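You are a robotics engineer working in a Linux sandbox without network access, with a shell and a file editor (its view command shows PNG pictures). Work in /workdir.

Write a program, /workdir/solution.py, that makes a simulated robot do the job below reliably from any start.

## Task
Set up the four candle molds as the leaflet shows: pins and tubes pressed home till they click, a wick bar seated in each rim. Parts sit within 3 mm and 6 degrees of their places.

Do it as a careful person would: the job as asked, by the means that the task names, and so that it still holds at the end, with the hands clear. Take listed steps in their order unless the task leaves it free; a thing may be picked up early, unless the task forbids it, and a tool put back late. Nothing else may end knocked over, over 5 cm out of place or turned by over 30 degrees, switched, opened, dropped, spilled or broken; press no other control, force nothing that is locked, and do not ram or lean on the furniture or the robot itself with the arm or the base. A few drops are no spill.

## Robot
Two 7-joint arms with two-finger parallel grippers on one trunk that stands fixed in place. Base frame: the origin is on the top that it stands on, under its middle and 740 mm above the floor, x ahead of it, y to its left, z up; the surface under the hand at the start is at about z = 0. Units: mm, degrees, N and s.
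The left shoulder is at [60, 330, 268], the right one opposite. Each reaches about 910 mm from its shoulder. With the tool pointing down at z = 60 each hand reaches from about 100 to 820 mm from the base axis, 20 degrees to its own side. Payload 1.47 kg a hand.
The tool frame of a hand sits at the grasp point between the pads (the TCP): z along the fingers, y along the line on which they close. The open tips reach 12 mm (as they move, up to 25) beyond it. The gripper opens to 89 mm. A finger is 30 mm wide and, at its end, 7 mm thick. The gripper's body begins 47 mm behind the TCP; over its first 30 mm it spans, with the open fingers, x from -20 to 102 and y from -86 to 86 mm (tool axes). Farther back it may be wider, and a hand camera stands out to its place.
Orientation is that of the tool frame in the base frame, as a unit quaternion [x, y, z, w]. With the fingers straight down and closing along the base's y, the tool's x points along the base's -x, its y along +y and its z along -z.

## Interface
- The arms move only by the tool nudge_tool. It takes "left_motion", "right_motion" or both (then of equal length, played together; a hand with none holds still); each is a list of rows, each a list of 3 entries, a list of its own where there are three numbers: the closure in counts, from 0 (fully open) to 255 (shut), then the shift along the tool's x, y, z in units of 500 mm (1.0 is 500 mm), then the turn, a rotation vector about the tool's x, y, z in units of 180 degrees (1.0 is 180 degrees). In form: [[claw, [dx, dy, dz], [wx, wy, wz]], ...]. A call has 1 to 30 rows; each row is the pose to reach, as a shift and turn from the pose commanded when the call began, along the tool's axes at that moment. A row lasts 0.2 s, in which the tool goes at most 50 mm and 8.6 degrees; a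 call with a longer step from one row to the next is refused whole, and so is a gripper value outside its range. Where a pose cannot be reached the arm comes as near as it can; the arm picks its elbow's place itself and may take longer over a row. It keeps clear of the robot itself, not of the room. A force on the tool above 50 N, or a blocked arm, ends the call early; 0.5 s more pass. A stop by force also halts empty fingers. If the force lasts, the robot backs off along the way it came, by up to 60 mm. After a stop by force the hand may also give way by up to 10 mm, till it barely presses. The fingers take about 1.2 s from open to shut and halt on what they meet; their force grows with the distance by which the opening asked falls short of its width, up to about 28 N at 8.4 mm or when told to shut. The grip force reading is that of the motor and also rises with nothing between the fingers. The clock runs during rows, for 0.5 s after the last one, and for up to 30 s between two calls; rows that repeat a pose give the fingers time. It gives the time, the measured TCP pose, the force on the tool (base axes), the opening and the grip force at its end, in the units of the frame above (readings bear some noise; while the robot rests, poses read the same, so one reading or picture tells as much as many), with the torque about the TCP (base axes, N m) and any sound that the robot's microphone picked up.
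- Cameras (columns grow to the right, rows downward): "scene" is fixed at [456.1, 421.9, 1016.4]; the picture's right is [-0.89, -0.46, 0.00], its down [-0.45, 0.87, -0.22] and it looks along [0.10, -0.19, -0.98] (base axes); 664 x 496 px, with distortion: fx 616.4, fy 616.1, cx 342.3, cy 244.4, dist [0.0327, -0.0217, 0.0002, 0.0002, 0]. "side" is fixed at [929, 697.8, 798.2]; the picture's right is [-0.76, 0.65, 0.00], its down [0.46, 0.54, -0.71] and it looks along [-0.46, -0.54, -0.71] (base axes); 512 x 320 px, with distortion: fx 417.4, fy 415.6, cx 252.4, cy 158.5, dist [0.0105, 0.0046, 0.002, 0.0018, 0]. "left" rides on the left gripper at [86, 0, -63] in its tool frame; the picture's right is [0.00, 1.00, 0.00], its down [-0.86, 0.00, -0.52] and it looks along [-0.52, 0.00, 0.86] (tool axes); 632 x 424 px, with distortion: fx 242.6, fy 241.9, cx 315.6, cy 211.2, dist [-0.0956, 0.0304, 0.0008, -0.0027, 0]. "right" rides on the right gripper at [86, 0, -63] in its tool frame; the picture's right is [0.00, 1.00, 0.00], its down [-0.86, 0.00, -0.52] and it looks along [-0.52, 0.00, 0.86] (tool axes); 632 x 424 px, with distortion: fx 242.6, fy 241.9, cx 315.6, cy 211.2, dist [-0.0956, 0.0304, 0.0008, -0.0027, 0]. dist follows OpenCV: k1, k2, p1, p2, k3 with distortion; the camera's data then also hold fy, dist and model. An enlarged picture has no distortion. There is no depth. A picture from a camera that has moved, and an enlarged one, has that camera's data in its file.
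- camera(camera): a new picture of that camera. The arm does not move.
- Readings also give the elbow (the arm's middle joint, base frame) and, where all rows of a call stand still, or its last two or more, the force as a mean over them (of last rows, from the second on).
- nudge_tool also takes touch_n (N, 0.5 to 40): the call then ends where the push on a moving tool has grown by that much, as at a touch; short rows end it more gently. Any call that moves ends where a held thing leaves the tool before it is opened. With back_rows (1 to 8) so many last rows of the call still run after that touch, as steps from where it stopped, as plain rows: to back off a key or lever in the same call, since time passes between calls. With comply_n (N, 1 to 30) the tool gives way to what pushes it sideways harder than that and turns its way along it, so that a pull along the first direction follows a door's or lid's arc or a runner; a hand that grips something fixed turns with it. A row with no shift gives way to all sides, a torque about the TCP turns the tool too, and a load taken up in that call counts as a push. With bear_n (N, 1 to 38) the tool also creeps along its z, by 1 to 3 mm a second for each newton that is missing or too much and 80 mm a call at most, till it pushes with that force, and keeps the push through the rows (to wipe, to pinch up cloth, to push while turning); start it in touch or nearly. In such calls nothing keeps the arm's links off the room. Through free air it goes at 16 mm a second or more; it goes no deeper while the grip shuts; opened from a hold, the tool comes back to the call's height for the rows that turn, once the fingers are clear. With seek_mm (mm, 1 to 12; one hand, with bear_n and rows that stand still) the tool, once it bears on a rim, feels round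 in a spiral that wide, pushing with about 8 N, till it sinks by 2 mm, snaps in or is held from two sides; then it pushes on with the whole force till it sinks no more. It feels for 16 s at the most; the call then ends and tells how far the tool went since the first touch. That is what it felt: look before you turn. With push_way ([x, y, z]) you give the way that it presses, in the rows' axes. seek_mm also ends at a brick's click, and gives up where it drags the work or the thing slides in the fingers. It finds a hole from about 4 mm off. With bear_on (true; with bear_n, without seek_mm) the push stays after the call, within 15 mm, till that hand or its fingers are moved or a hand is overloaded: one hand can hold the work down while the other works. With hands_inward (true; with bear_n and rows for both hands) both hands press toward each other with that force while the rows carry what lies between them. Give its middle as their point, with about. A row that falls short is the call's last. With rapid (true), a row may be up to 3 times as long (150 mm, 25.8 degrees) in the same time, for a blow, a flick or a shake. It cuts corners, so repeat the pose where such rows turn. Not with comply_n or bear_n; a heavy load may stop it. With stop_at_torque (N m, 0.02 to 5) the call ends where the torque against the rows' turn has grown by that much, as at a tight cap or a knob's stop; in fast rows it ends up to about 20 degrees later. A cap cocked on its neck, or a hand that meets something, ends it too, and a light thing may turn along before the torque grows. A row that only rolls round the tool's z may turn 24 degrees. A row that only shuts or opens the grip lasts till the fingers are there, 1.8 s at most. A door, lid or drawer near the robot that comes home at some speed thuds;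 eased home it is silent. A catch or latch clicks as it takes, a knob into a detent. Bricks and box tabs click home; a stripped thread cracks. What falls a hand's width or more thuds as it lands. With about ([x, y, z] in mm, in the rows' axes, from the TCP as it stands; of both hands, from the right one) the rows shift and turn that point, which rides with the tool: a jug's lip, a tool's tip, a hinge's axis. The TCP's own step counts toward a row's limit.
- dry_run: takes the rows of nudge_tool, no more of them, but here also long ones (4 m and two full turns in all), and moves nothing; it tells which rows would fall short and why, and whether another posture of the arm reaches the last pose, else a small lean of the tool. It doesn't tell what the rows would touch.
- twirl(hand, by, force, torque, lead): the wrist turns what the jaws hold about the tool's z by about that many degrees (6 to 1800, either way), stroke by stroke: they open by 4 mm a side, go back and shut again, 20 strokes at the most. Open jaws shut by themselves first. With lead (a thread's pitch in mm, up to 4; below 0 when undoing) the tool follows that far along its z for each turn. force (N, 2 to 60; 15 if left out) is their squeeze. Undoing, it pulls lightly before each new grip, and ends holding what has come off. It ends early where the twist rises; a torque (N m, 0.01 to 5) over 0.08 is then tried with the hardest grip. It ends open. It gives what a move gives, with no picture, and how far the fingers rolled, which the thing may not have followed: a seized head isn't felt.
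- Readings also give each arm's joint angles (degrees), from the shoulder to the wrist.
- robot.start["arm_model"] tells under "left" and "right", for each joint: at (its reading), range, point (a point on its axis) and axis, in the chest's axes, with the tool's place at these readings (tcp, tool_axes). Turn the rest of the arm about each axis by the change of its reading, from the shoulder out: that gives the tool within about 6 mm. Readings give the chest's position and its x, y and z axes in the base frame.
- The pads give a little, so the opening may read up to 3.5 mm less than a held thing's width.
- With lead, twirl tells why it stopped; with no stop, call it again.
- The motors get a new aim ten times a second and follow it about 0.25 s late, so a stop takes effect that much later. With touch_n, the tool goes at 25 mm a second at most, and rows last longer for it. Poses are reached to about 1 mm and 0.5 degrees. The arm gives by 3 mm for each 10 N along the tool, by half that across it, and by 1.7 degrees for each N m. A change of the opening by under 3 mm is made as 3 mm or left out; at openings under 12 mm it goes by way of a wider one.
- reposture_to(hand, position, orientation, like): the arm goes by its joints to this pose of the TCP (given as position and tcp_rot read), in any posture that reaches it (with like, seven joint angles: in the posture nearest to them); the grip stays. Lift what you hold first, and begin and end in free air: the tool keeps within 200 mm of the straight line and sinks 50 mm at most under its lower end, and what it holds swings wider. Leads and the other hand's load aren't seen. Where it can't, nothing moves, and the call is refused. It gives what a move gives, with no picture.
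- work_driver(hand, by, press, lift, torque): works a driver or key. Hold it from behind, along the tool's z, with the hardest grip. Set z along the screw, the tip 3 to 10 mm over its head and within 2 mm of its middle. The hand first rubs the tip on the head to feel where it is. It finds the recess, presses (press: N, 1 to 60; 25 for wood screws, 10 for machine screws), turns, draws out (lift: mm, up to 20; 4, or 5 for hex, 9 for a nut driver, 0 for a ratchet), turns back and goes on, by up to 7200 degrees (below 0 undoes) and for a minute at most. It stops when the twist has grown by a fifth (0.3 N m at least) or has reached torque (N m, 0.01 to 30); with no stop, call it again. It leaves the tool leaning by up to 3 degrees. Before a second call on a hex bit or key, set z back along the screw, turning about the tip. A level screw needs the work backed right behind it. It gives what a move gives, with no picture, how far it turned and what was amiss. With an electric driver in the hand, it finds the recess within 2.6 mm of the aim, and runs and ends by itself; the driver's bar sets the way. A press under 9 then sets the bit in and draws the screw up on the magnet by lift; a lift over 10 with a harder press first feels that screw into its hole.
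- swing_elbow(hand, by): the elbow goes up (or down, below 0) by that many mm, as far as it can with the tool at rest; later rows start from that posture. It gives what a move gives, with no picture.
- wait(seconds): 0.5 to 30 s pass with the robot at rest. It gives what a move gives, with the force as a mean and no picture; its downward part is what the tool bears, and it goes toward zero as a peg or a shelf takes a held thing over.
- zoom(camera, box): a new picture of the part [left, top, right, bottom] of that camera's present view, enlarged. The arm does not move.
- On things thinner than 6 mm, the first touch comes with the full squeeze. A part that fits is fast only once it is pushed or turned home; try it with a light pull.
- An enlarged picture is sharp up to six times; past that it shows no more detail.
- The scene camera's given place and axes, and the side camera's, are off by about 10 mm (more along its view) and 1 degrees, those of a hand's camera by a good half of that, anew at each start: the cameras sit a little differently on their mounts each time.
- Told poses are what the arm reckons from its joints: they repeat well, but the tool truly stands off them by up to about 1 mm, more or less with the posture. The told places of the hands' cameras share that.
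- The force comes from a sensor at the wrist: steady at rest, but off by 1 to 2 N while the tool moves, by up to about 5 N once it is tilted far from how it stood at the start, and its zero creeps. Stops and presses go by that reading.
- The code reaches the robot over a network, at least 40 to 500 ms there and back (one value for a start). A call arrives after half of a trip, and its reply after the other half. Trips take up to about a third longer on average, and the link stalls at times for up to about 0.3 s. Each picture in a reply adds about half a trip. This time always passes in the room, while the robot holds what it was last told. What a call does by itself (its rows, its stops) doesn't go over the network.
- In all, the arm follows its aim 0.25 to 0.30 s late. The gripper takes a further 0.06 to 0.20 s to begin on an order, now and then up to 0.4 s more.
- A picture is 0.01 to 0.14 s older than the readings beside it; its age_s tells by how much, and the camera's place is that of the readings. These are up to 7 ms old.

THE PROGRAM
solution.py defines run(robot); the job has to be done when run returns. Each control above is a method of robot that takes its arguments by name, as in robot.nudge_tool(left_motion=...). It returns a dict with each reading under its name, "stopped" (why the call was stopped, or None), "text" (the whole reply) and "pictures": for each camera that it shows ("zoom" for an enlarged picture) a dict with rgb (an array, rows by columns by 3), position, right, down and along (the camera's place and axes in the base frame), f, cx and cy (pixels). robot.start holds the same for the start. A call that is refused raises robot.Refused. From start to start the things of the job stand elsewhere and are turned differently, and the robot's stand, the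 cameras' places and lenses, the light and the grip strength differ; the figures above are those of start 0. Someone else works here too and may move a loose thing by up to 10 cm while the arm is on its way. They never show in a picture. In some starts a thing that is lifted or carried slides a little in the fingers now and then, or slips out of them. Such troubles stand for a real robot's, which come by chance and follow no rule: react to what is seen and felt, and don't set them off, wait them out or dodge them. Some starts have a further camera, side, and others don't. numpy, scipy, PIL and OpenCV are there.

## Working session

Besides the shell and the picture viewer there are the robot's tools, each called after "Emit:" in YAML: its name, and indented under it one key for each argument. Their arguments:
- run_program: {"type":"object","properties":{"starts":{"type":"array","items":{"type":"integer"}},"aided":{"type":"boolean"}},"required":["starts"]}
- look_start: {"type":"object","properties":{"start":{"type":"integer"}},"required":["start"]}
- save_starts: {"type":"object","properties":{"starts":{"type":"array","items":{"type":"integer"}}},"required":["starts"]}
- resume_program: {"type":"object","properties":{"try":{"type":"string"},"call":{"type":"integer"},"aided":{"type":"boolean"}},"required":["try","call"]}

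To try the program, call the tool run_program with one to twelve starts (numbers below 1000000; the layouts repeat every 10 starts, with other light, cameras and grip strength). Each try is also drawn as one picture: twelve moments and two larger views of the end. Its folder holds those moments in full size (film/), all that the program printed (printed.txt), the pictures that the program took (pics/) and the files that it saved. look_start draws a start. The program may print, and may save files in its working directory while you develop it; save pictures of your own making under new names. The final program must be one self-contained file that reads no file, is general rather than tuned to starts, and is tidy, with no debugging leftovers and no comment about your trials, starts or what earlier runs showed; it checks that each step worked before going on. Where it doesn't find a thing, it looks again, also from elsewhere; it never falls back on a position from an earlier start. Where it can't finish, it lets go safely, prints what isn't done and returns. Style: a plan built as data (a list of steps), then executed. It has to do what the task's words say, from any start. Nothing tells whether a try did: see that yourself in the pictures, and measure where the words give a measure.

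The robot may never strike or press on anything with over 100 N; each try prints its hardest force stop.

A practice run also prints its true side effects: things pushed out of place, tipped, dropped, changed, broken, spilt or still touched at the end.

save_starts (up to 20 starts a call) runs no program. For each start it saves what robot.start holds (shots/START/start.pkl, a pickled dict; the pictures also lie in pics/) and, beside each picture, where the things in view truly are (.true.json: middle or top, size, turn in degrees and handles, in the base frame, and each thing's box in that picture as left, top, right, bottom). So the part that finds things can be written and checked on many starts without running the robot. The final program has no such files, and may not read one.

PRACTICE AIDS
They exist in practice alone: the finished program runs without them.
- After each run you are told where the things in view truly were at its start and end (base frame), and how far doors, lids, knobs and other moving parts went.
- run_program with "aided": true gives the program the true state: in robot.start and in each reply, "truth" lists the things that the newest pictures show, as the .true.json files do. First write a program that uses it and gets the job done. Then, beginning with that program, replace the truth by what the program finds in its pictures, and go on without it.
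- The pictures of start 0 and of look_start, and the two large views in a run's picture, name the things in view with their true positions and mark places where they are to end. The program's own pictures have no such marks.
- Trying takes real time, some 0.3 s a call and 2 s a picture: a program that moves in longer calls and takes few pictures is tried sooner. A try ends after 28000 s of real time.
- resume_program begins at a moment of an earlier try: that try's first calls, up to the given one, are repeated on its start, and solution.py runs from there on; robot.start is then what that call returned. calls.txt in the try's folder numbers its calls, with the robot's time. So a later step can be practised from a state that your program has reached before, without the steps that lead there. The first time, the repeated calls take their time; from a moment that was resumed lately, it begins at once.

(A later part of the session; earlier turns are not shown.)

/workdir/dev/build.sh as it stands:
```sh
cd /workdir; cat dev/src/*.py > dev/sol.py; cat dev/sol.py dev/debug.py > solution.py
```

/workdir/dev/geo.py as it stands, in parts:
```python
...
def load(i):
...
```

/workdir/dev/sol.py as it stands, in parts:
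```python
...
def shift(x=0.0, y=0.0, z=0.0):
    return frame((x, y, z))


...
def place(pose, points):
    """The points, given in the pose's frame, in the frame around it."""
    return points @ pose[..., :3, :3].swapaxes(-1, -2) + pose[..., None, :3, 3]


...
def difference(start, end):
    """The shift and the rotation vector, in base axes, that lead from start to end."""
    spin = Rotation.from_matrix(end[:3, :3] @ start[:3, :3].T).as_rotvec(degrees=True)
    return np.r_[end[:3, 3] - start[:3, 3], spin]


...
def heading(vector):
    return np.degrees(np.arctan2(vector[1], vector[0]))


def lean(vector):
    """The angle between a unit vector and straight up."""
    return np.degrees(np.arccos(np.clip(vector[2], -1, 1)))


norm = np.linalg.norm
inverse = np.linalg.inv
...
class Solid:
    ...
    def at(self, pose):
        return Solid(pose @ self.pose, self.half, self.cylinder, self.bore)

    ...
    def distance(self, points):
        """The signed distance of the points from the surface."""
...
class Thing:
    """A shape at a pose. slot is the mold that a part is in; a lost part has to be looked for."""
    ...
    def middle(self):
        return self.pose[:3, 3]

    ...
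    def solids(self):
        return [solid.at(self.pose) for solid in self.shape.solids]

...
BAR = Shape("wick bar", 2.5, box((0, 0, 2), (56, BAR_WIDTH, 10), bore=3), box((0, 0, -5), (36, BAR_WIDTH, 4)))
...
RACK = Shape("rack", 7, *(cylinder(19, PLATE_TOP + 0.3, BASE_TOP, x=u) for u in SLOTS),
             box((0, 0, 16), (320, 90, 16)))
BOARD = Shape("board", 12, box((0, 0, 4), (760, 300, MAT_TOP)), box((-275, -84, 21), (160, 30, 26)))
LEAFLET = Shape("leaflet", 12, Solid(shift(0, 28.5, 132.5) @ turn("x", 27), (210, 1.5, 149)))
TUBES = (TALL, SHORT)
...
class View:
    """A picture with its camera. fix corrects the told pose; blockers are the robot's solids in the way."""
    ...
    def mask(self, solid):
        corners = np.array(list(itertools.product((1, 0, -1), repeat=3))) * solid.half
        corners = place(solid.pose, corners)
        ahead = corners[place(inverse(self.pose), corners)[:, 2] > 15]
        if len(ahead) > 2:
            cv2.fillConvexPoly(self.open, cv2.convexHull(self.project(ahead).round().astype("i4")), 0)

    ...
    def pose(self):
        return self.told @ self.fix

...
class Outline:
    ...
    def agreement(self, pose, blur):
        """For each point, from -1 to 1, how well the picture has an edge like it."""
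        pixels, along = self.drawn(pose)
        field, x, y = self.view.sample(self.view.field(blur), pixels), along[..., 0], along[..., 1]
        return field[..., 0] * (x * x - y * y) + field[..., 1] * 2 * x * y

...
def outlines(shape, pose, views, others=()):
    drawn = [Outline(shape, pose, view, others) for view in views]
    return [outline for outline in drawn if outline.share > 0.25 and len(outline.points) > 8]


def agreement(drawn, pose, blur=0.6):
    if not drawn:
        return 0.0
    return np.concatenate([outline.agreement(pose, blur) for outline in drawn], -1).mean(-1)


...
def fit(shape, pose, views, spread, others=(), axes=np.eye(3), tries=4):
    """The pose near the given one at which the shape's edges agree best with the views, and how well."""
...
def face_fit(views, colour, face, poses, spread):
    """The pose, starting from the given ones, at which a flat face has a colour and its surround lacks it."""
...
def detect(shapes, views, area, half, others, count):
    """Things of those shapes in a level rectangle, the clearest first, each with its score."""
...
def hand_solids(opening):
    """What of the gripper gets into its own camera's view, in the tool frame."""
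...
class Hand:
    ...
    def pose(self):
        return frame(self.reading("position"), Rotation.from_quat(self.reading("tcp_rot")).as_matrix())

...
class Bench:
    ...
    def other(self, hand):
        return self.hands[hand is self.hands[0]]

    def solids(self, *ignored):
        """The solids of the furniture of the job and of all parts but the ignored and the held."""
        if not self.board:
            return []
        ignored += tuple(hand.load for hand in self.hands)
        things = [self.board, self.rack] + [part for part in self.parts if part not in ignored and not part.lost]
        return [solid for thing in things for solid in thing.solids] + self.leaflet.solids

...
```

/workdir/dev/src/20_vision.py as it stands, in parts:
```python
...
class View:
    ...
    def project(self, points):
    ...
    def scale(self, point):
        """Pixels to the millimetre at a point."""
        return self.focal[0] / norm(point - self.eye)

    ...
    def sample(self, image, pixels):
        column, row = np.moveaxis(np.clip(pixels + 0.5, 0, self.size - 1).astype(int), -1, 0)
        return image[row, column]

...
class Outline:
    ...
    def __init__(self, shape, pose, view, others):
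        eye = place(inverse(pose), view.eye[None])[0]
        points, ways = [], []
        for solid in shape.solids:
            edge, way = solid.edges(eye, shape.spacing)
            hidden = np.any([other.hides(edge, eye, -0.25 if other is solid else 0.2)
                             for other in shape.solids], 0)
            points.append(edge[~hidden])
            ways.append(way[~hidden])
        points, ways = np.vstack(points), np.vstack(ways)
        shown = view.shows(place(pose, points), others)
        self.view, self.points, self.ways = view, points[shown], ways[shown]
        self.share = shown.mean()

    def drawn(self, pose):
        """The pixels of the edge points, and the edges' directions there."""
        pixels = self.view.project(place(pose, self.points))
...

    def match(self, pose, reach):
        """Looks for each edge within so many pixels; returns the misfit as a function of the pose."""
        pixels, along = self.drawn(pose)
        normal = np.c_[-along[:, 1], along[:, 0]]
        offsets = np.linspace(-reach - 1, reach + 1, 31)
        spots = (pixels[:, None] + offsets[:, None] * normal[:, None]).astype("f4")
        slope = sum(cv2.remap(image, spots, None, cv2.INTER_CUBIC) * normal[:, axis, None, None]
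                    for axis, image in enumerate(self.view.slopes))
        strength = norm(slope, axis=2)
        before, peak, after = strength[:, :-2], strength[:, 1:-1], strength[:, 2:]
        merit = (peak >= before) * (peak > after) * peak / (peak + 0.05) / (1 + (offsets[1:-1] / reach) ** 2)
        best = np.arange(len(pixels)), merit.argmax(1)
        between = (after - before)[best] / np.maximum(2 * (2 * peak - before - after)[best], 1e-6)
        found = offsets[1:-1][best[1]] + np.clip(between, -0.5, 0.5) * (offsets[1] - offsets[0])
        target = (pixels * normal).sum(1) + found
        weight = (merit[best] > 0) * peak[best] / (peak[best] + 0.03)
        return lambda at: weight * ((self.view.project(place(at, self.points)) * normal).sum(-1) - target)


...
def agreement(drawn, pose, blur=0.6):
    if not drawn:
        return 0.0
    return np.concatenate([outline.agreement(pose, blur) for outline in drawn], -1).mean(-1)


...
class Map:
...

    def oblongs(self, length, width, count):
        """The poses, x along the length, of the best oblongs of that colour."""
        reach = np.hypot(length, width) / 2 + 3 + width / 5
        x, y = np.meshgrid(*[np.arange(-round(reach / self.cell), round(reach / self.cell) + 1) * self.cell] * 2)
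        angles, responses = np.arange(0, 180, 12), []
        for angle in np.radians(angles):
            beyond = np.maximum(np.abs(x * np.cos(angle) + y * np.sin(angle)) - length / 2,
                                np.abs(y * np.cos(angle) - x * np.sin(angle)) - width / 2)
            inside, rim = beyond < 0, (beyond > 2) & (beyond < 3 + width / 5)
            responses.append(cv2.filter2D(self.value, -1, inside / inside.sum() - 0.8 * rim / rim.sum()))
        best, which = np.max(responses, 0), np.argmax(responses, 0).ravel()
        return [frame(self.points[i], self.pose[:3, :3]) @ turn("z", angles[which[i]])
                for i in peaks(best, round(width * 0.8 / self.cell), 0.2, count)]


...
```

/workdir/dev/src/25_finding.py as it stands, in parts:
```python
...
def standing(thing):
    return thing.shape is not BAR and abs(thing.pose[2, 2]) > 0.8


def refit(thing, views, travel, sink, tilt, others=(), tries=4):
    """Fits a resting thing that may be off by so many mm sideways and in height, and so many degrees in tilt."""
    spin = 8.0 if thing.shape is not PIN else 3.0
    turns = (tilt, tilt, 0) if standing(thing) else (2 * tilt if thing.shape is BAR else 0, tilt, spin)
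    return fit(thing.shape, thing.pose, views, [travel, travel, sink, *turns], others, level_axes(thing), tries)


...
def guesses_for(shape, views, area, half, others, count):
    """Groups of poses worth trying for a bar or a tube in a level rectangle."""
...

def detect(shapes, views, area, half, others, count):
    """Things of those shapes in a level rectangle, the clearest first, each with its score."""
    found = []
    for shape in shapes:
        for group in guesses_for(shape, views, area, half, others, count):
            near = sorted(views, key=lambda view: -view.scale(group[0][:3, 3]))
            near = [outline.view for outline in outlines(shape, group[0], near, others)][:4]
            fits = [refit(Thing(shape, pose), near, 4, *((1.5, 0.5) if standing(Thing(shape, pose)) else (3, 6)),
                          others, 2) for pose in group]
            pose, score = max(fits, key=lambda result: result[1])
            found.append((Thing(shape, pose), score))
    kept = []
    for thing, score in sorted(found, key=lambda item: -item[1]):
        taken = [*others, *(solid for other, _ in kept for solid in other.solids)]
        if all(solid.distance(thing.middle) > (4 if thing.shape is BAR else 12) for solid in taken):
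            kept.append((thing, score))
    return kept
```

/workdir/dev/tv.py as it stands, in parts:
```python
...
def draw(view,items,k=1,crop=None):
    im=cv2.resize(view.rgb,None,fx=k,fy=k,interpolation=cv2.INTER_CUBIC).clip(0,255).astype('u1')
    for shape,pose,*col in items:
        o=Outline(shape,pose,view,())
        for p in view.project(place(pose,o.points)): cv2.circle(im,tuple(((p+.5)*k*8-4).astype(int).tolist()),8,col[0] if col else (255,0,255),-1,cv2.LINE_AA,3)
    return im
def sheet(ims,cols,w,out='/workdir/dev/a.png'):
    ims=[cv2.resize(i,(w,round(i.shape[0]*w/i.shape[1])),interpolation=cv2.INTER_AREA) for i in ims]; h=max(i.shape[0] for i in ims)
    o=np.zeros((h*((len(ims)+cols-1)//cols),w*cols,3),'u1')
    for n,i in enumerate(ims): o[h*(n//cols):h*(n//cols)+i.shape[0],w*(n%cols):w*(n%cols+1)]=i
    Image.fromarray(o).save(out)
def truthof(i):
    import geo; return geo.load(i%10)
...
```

```bash
cd /workdir; cat >> dev/tv.py <<'E'
def shots(run):
    S=pickle.load(open(f'/workdir/runs/{run}/shots.pkl','rb'))
    for s in S: s['picture']['rgb']=cv2.imdecode(s['picture']['rgb'],1)
    return S
def view_of(s,fix=None):
    v=View(s['picture'],s['fix'] if fix is None else fix); v.tool=v.told@inverse(s['mount'])
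    for x in hand_solids(s['opening']): v.mask(x.at(v.tool))
    return v
E
cat > dev/t6.py <<'E'
from tv import *
import geo
np.set_printoptions(precision=1)
ims=[]
for i in range(20,30):
    S=shots(f'017_start{i}'); fix=S[8]['fix']; V=[view_of(s,fix) for s in S[:9]]; board,rack,leaf=[Thing(a,b) for a,b in zip((BOARD,RACK,LEAFLET),S[8]['layout'])]; T=truthof(i); t0=time.time()
    board.pose,sb=fit(BOARD,rack.pose@shift(y=50),V,[6,6,.5,0,0,1.5],rack.solids+leaf.solids)
    leaf.pose,_=face_fit(V,'grey',LEAFLET.solids[0],[leaf.pose]*8,[15,15,0,0,0,3])
    leaf.pose,sl=fit(LEAFLET,leaf.pose,V,[5,5,0,0,0,1])
    tl=[t for t in T if 'leaflet' in t['name']][0]
    print(i,'board',difference(rack.pose@shift(y=50),board.pose),round(sb,2),'leaf',leaf.middle[:2]-tl['centre'][:2],round((heading(leaf.pose[:,0])-tl['yaw'])%360-180,1),round(sl,2),'rack',round(agreement(outlines(RACK,rack.pose,V),rack.pose),2),round(time.time()-t0,1))
    others=board.solids+rack.solids+leaf.solids; items=[(BOARD,board.pose),(RACK,rack.pose),(LEAFLET,leaf.pose)]
    for shapes in ((BAR,),TUBES):
        t0=time.time(); D=detect(shapes,V,board.pose,(470,220),others,7); o=''
        for th,sc in D[:6]:
            c=[t for t in T if th.shape.name.split()[-1] in t['name']]; t=min(c,key=lambda t:norm(t['centre']-th.middle)); e=norm(t['centre']-th.middle)
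            if e>25: o+=f' | X {sc:.2f}'; continue
            ye=(heading(th.pose[:,0 if th.shape is BAR else 2])-t['yaw']-(th.shape is not BAR)*90+90)%180-90
            o+=f" | {sc:.2f} e{e:.0f} y{ye:.0f} t{lean(th.pose[:3,2]):.0f}/{t['tilt']}"+('' if th.shape.name[:4]==t['name'][:4] else ' KIND'); items.append((th.shape,th.pose))
        print('   ',round(time.time()-t0,1),o)
    if i in(21,29): ims+=[draw(V[k],items,1.4) for k in (0,2,4)]
sheet(ims,2,885)
E
python3 dev/t6.py
```

```text
20 board [-0.4  0.1 -1.1  0.   0.   0. ] 0.83 leaf [ 0.9 -3.3] -0.1 0.84 rack 0.9 1.1
    2.6  | 0.80 e1 y0 t5/0 | 0.78 e2 y1 t2/0 | 0.72 e1 y-0 t4/0 | 0.57 e1 y-1 t85/90
    4.6  | 0.65 e1 y0 t90/90 | 0.63 e1 y-0 t90/90 | 0.62 e2 y-1 t91/90 | 0.52 e2 y3 t87/90 | X 0.18 | X 0.16
21 board [ 0.6 -0.4 -0.6 -0.  -0.   0. ] 0.77 leaf [-3.7 -2.1] -0.2 0.84 rack 0.9 1.1
    3.2  | 0.77 e3 y-0 t7/0 | 0.71 e2 y1 t5/0 | 0.70 e2 y0 t3/0 | 0.41 e2 y-1 t73/90 | X 0.11
    4.1  | 0.70 e8 y1 t93/90 | 0.62 e2 y0 t89/90 | 0.56 e1 y-1 t89/90 | 0.47 e2 y1 t90/90 | X 0.30 | X 0.12
22 board [ 0.2  0.1 -0.5 -0.  -0.   0. ] 0.82 leaf [-3.3 -2.8] 0.0 0.86 rack 0.91 1.0
    2.2  | 0.84 e1 y-0 t1/0 | 0.75 e2 y0 t2/0 | 0.72 e2 y-0 t23/23 | 0.70 e2 y0 t6/8
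    4.3  | 0.69 e2 y0 t90/90 | 0.62 e1 y-1 t92/90 | 0.62 e2 y-1 t89/90 | 0.59 e2 y-0 t100/79 | X 0.15 | X 0.14
23 board [-0.1  0.5 -0.1 -0.  -0.   0.1] 0.77 leaf [-1.7 -2.1] 0.1 0.81 rack 0.88 1.0
    2.5  | 0.83 e1 y-0 t4/0 | 0.79 e1 y0 t5/0 | 0.77 e1 y1 t2/0 | 0.74 e1 y0 t2/0
    4.2  | 0.70 e1 y-0 t90/90 | 0.63 e1 y-0 t90/90 | 0.56 e3 y-2 t91/90 | X 0.53 | X 0.33 | X 0.28
24 board [-0.3  0.4 -1.  -0.  -0.   0. ] 0.79 leaf [-2.7 -0.8] -0.2 0.86 rack 0.91 1.1
    3.2  | 0.77 e1 y0 t3/0 | 0.76 e2 y1 t4/0 | 0.68 e1 y-1 t15/16 | 0.47 e2 y1 t3/0
    4.2  | 0.66 e1 y-1 t92/90 | 0.52 e14 y-0 t91/90 KIND | 0.45 e1 y-1 t90/90 | X 0.27 | X 0.17 | X 0.13
25 board [-0.3  0.4 -0.4  0.  -0.   0. ] 0.76 leaf [-2.1 -2.6] 0.0 0.82 rack 0.89 1.0
    2.2  | 0.79 e1 y0 t2/0 | 0.77 e2 y-0 t3/0 | 0.73 e2 y-0 t7/7 | 0.64 e1 y0 t2/0
    4.7  | 0.70 e3 y-2 t89/90 | 0.63 e1 y-1 t91/90 | 0.57 e2 y-0 t89/90 | 0.25 e24 y8 t77/90 | X 0.22 | X 0.16
26 board [ 0.3  0.2 -1.   0.  -0.   0. ] 0.76 leaf [-1.5 -4. ] -0.2 0.83 rack 0.9 1.0
    2.7  | 0.81 e1 y-1 t10/0 | 0.79 e2 y-0 t13/0 | 0.79 e1 y0 t4/0 | 0.58 e1 y1 t5/6
    4.8  | 0.65 e3 y-2 t91/90 | 0.65 e2 y-1 t92/90 | 0.61 e1 y-1 t89/90 | 0.59 e1 y-0 t89/90 | X 0.10 | X 0.06
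27 board [-0.3  0.4 -1.1  0.   0.   0.1] 0.77 leaf [-3.2 -1.9] 0.4 0.86 rack 0.89 1.1
    2.7  | 0.79 e2 y0 t5/0 | 0.78 e1 y0 t1/0 | 0.76 e2 y-0 t4/0 | 0.69 e1 y-0 t15/18
    4.4  | 0.68 e1 y-1 t92/90 | 0.60 e2 y1 t90/90 | 0.59 e1 y0 t90/90 | 0.53 e2 y-1 t90/90 | X 0.29 | X 0.25
28 board [ 0.2 -0.3 -0.3 -0.  -0.   0.1] 0.73 leaf [-3.7 -3.1] 0.3 0.84 rack 0.87 1.1
    2.7  | 0.75 e1 y0 t3/0 | 0.73 e2 y-0 t2/0 | 0.70 e3 y1 t17/18 | 0.68 e1 y0 t2/0
    4.8  | 0.68 e3 y-1 t91/90 | 0.68 e3 y0 t90/90 | 0.66 e3 y-1 t91/90 | 0.61 e2 y-0 t90/90 | X 0.26 | X 0.15
29 board [ 0.2  0.6  0.3  0.  -0.   0.1] 0.78 leaf [-2.  -3.4] 0.3 0.77 rack 0.87 1.1
    3.0  | 0.80 e3 y-1 t1/0 | 0.79 e3 y-0 t1/0 | 0.67 e3 y-1 t1/0 | X 0.49 | 0.48 e2 y-1 t8/34
    4.6  | 0.71 e3 y0 t90/90 | 0.70 e2 y-1 t81/99 | 0.62 e9 y2 t90/90 | 0.44 e12 y0 t104/103 KIND | X 0.23 | X 0.21
```

View /workdir/dev/a.png

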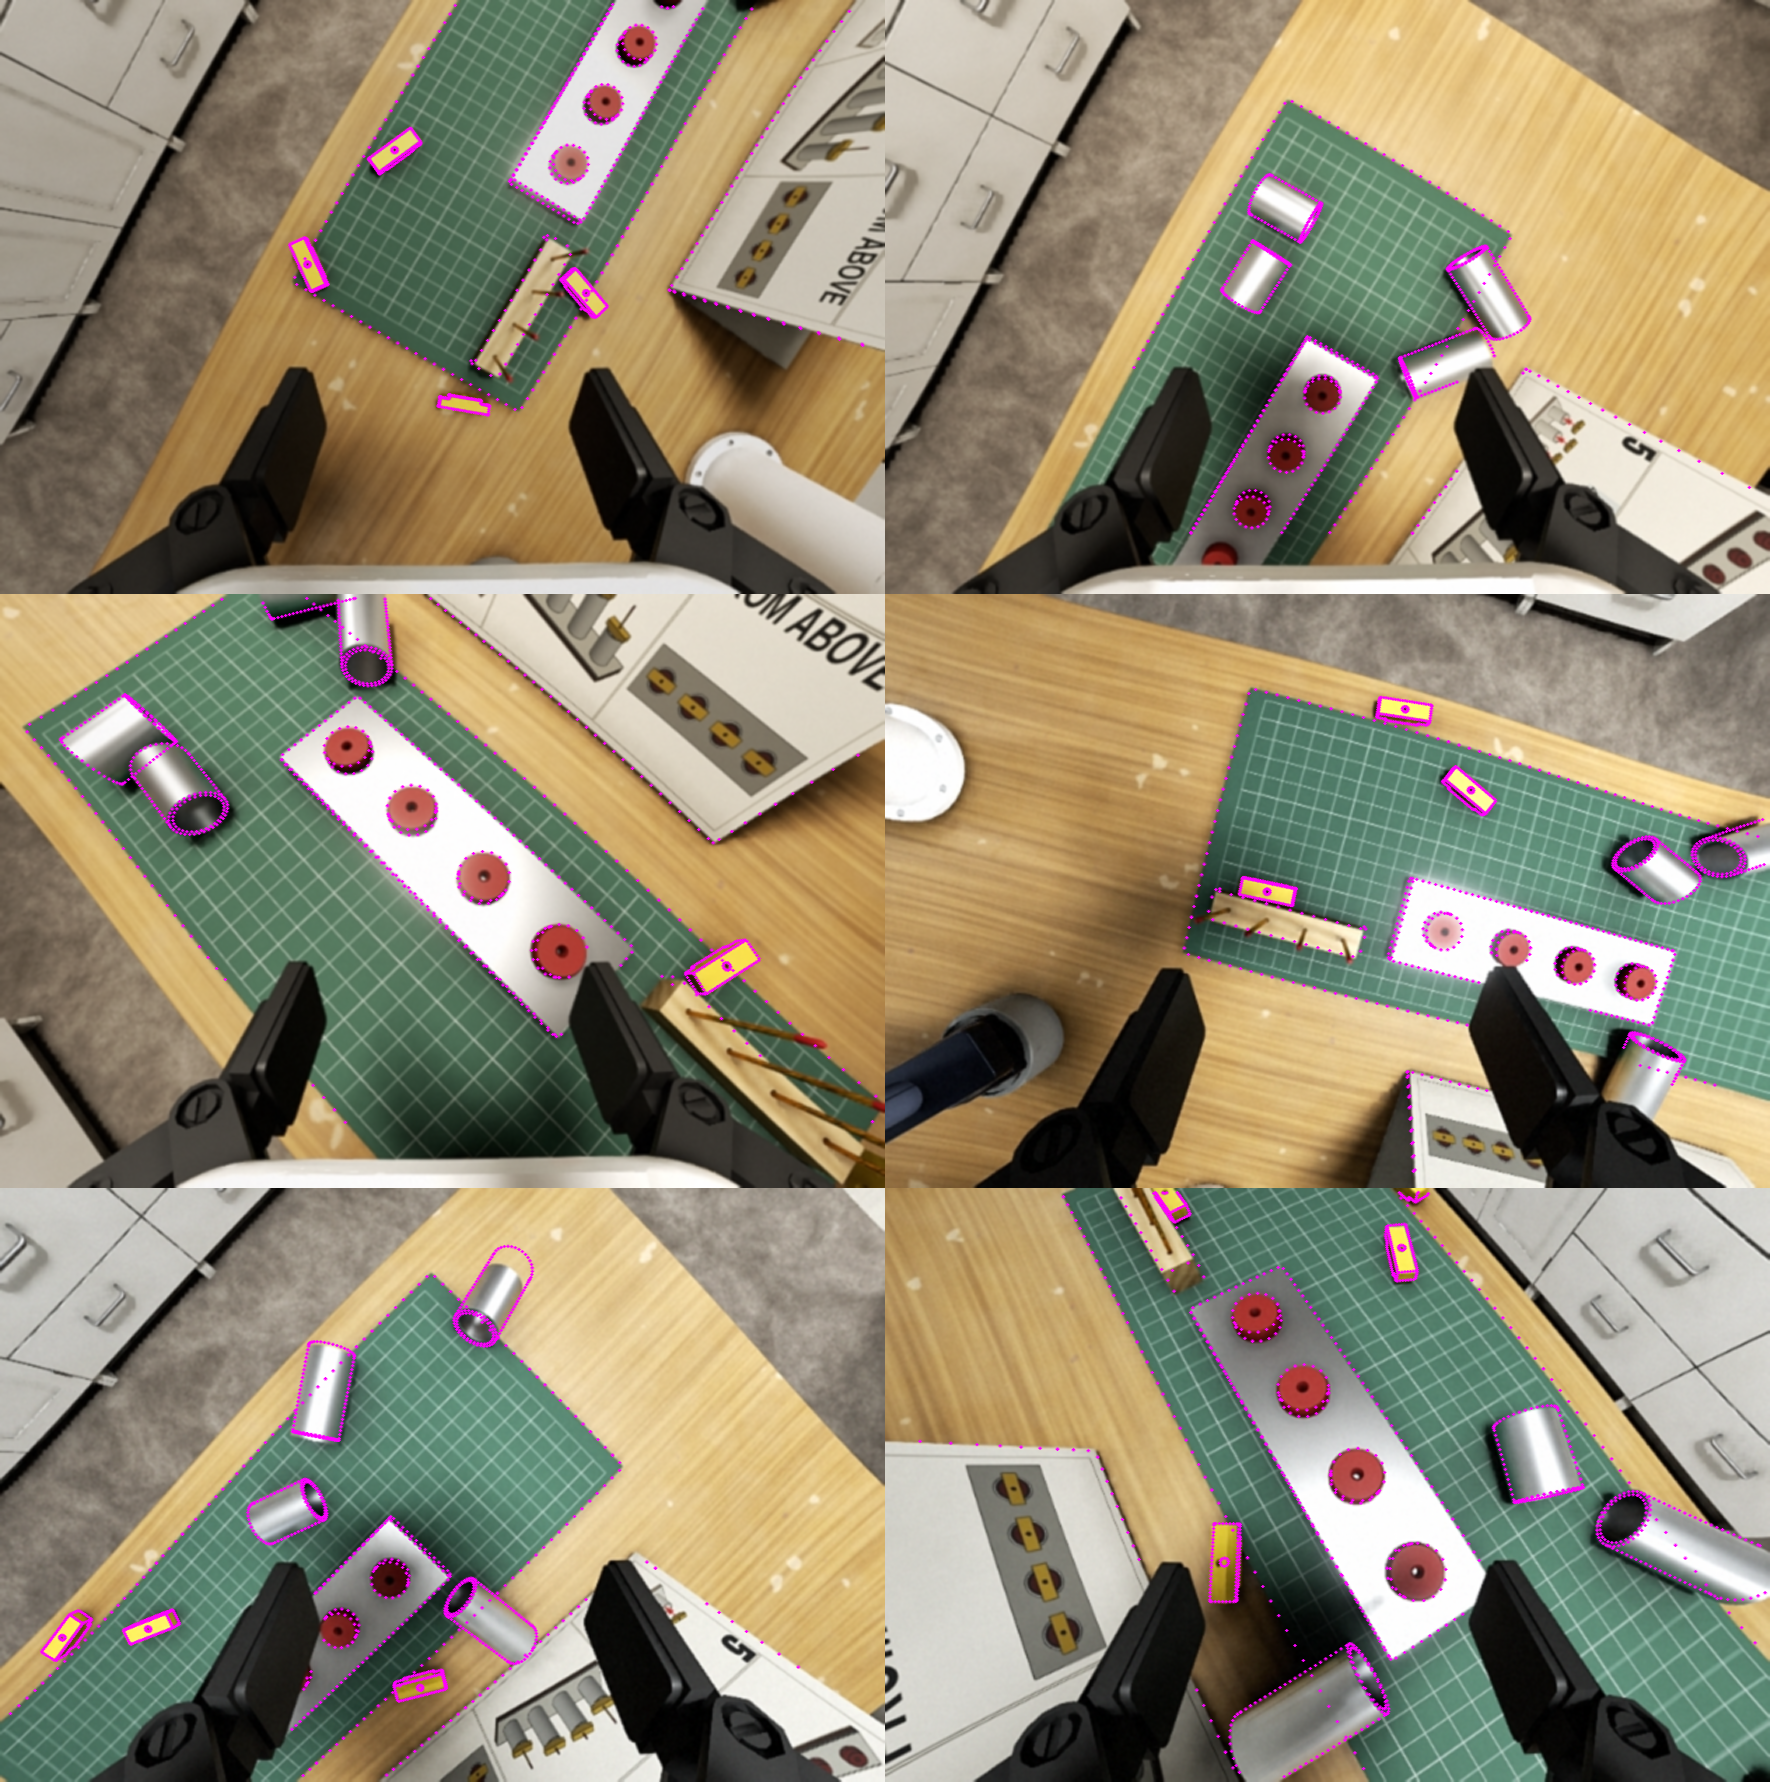

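```bash
cd /workdir; python3 - <<'E'
p='dev/src/20_vision.py'; s=open(p).read()
s=s.replace('''        self.share = shown.mean()
''','''        self.share = shown.mean()
        self.weights = norm(np.diff(view.project(place(pose, np.stack([self.points, self.points + self.ways]))),
                                    axis=0)[0], axis=-1)
''')
s=s.replace('''    return np.concatenate([outline.agreement(pose, blur) for outline in drawn], -1).mean(-1)
''','''    return np.average(np.concatenate([outline.agreement(pose, blur) for outline in drawn], -1), -1,
                      np.concatenate([outline.weights for outline in drawn]))
''')
s=s.replace('''    def match(self, pose, reach):''','''    def contrast(self, pose, colour):
        """How much more of a colour lies just inside the outline than just outside it."""
        hull = cv2.convexHull(self.drawn(pose)[0].astype("f4"))[:, 0]
        sides = np.roll(hull, -1, 0) - hull
        lengths = norm(sides, axis=1) + 1e-6
        outward = np.c_[sides[:, 1], -sides[:, 0]] / lengths[:, None] * 4 * self.view.scale(pose[:3, 3])
        border = hull + np.linspace(0.1, 0.9, 5)[:, None, None] * sides
        inside, outside = (self.view.sample(self.view.colour(colour), border + way) for way in (-outward, outward))
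        return np.average((inside - outside).mean(0), weights=lengths)

    def match(self, pose, reach):''')
s=s.replace('''    def oblongs(self, length, width, count):
        """The poses, x along the length, of the best oblongs of that colour."""''','''    def oblongs(self, length, width, count):
        """The poses, x along the length, of the best oblongs of that colour."""''')
open(p,'w').write(s)
p='dev/src/25_finding.py'; s=open(p).read()
i=s.index('def detect(')
s=s[:i]+'''def likeness(thing, views, others):
    """How well the views show a thing: mostly by its edges, and by its colour where that is its own."""
    drawn = outlines(thing.shape, thing.pose, views, others)
    edges = float(agreement(drawn, thing.pose))
    if standing(thing) or not drawn:
        return edges
    colour = "yellow" if thing.shape is BAR else "grey"
    return 0.7 * edges + 0.3 * np.mean([outline.contrast(thing.pose, colour) for outline in drawn])


def detect(shapes, views, area, half, others, count):
    """Things of those shapes in a level rectangle, the clearest first, each with its score."""
    found = []
    for shape in shapes:
        for group in guesses_for(shape, views, area, half, others, count):
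            near = sorted(views, key=lambda view: -view.scale(group[0][:3, 3]))
            near = [outline.view for outline in outlines(shape, group[0], near, others)][:4]
            for pose in group:
                thing = Thing(shape, pose)
                for play in [(4, 1.5, 0.5)] if standing(thing) else [(3 if shape is BAR else 6, 3, 6), (2, 1.5, 3)]:
                    thing.pose, score = refit(thing, near, *play, others, 3)
                    if score < 0.25:
                        break
                else:
                    found.append((thing, likeness(thing, near, others)))
    kept = []
    for thing, score in sorted(found, key=lambda item: -item[1]):
        taken = [*others, *(solid for other, _ in kept for solid in other.solids)]
        if all(solid.distance(thing.middle) > (4 if thing.shape is BAR else 12) for solid in taken):
            kept.append((thing, score))
    return kept
'''
open(p,'w').write(s)
E
sh dev/build.sh; sed -i 's/board.pose,(470,220),others,7/board.pose,(470,220),others,14/; s/if i in(21,29): ims+=\[draw(V\[k\],items,1.4) for k in (0,2,4)\]/if i in(23,24,25,29): ims+=[draw(V[k],items+[(t.shape,t.pose,(255,0,0)) for t,_ in D[:4]],1.4) for k in (2,)]/' dev/t6.py; python3 dev/t6.py | grep -v board
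```

```text
    5.8  | 0.84 e1 y0 t6/0 | 0.82 e1 y-1 t4/0 | 0.80 e1 y1 t2/0 | 0.68 e1 y-1 t85/90
    8.4  | 0.73 e1 y-3 t93/90 | 0.68 e1 y-0 t88/90 | 0.66 e1 y-0 t90/90 | 0.56 e1 y-0 t90/90 | X 0.37
    5.8  | 0.84 e2 y0 t2/0 | 0.76 e2 y0 t3/0 | 0.71 e2 y0 t6/0 | 0.44 e2 y-1 t73/90
    7.5  | 0.61 e5 y1 t92/90 | 0.59 e1 y-1 t89/90 | 0.52 e1 y-0 t90/90 | 0.41 e20 y3 t87/90
    4.1  | 0.85 e1 y-0 t2/0 | 0.81 e2 y0 t23/23 | 0.81 e2 y0 t3/0 | 0.79 e2 y0 t6/8
    7.6  | 0.68 e3 y0 t90/90 | 0.66 e2 y-0 t90/90 | 0.60 e1 y0 t101/79 | 0.60 e1 y-1 t91/90
    4.9  | 0.87 e1 y0 t6/0 | 0.86 e1 y-0 t3/0 | 0.82 e1 y1 t2/0 | 0.78 e1 y0 t2/0
    7.6  | 0.69 e2 y0 t90/90 | 0.62 e2 y-2 t91/90 | 0.59 e1 y-0 t90/90 | 0.55 e1 y-1 t98/82 | X 0.45 | X 0.35
    6.6  | 0.84 e2 y1 t4/0 | 0.83 e1 y0 t3/0 | 0.77 e2 y-0 t15/16 | 0.60 e2 y1 t4/0
    7.4  | 0.69 e1 y-1 t91/90 | 0.57 e2 y-0 t89/90 | 0.46 e2 y-1 t90/90 | X 0.34 | X 0.28
    4.9  | 0.89 e1 y0 t2/0 | 0.83 e2 y-0 t3/0 | 0.81 e2 y-0 t7/7 | 0.72 e1 y0 t2/0
    8.1  | 0.68 e1 y0 t90/90 | 0.62 e2 y-1 t88/90 | 0.62 e1 y-1 t91/90 | 0.59 e1 y-0 t89/90 | X 0.39
    5.2  | 0.89 e2 y0 t16/0 | 0.89 e1 y-1 t10/0 | 0.79 e1 y0 t4/0 | 0.73 e1 y-0 t6/6
    9.1  | 0.68 e1 y-1 t91/90 | 0.65 e1 y-1 t89/90 | 0.62 e2 y-0 t89/90 | 0.61 e2 y-2 t91/90 | X 0.35 | X 0.28
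    5.6  | 0.84 e2 y-0 t4/0 | 0.83 e1 y0 t1/0 | 0.83 e2 y0 t5/0 | 0.79 e1 y-0 t15/18
    7.7  | 0.76 e2 y-1 t92/90 | 0.62 e3 y1 t90/90 | 0.60 e1 y0 t90/90 | 0.52 e1 y-1 t90/90 | X 0.37 | X 0.28
    5.0  | 0.85 e1 y1 t4/0 | 0.79 e2 y-0 t3/0 | 0.76 e1 y0 t2/0 | 0.76 e2 y-0 t19/18
    8.0  | 0.68 e3 y-0 t90/90 | 0.66 e2 y-0 t90/90 | 0.63 e3 y-1 t91/90 | 0.59 e3 y0 t90/90
    6.0  | 0.86 e3 y-0 t1/0 | 0.85 e3 y-1 t2/0 | 0.77 e2 y-0 t33/34 | 0.75 e3 y-1 t1/0 | X 0.35
    7.7  | 0.69 e3 y0 t90/90 | 0.64 e2 y-1 t81/99 | 0.63 e3 y1 t102/103 | 0.60 e4 y0 t89/90 | X 0.25
```

View /workdir/dev/a.png

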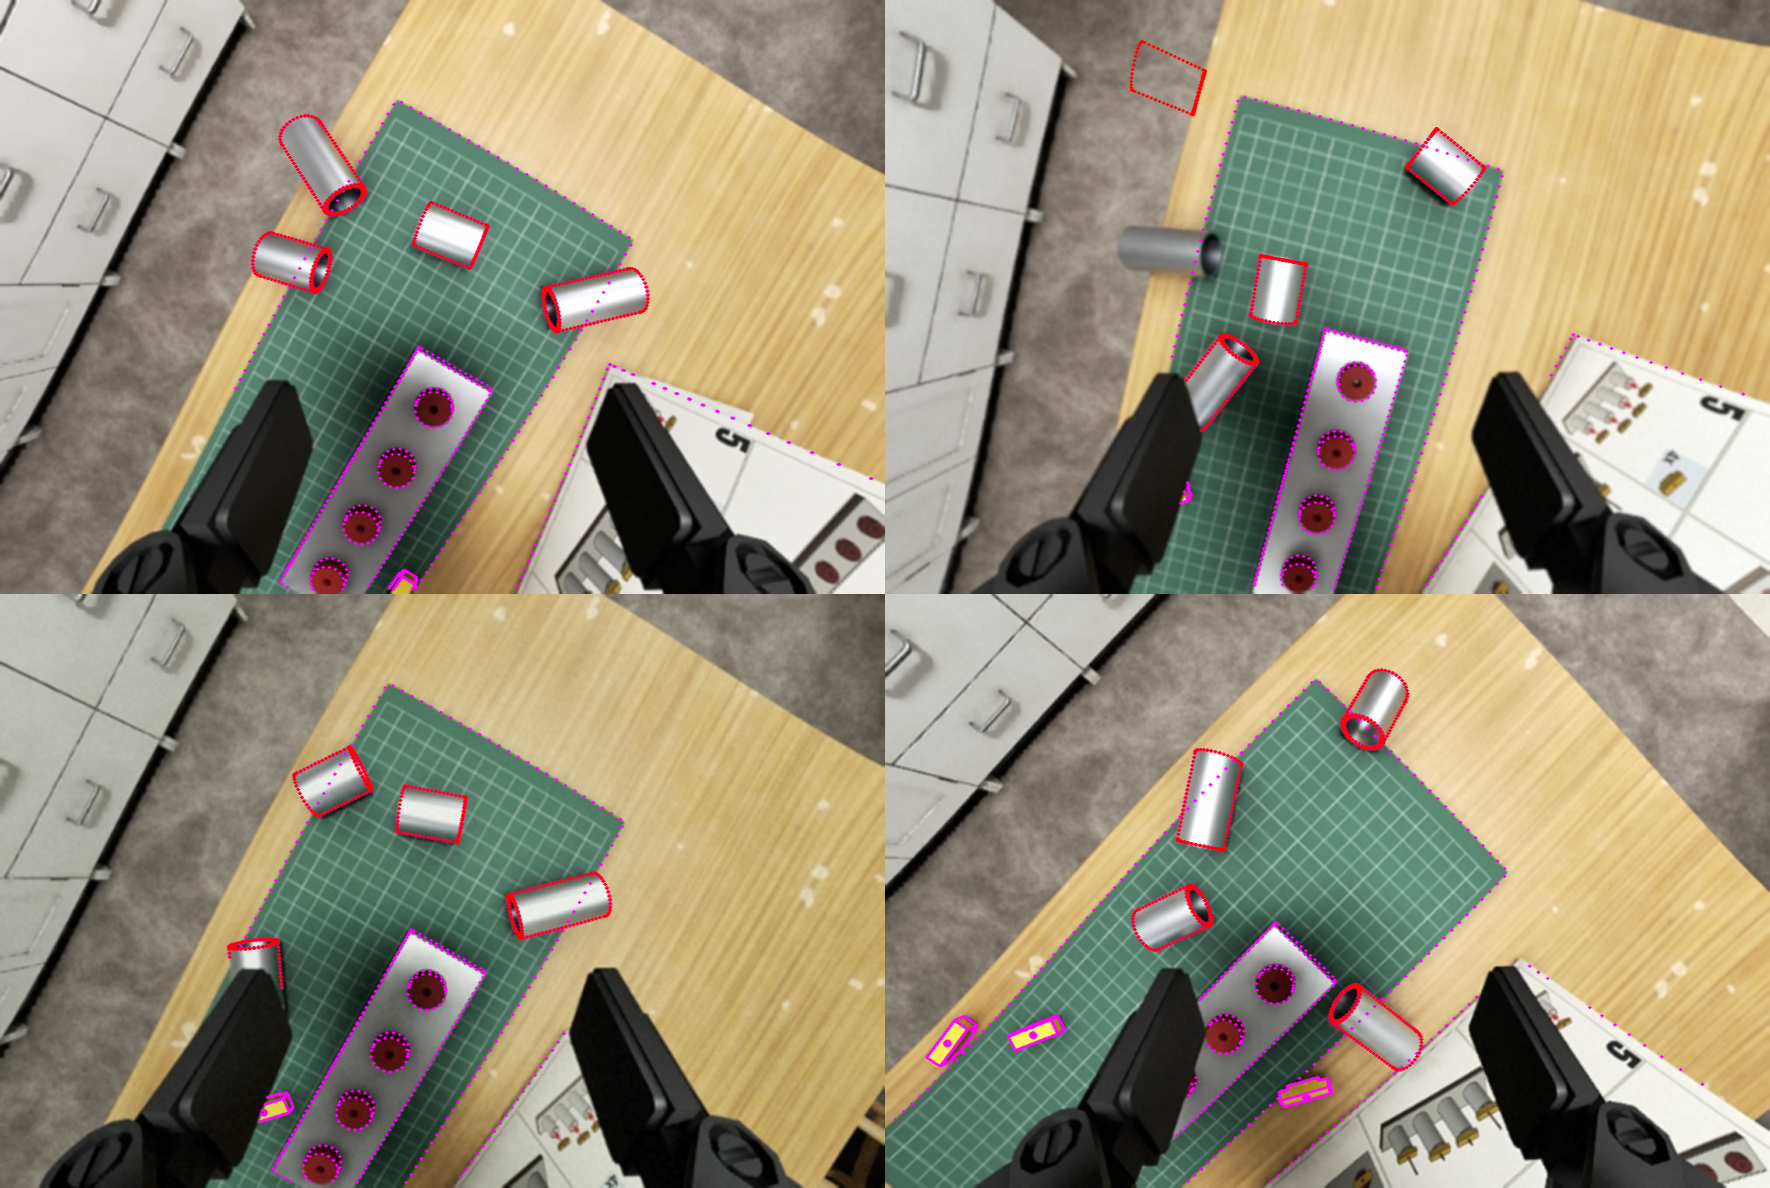

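```bash
cd /workdir; python3 - <<'E'
import pickle,sys
sys.path.insert(0,'dev')
from tv import *
S=pickle.load(open('runs/006_start0/shots.pkl','rb'))
ims=[list(p.values())[0]['rgb'] for n,c,p,st,tr in S if n in (16,20,24,27,31,34)]
sheet(ims,3,560)
E
```

```text
(no output)
```

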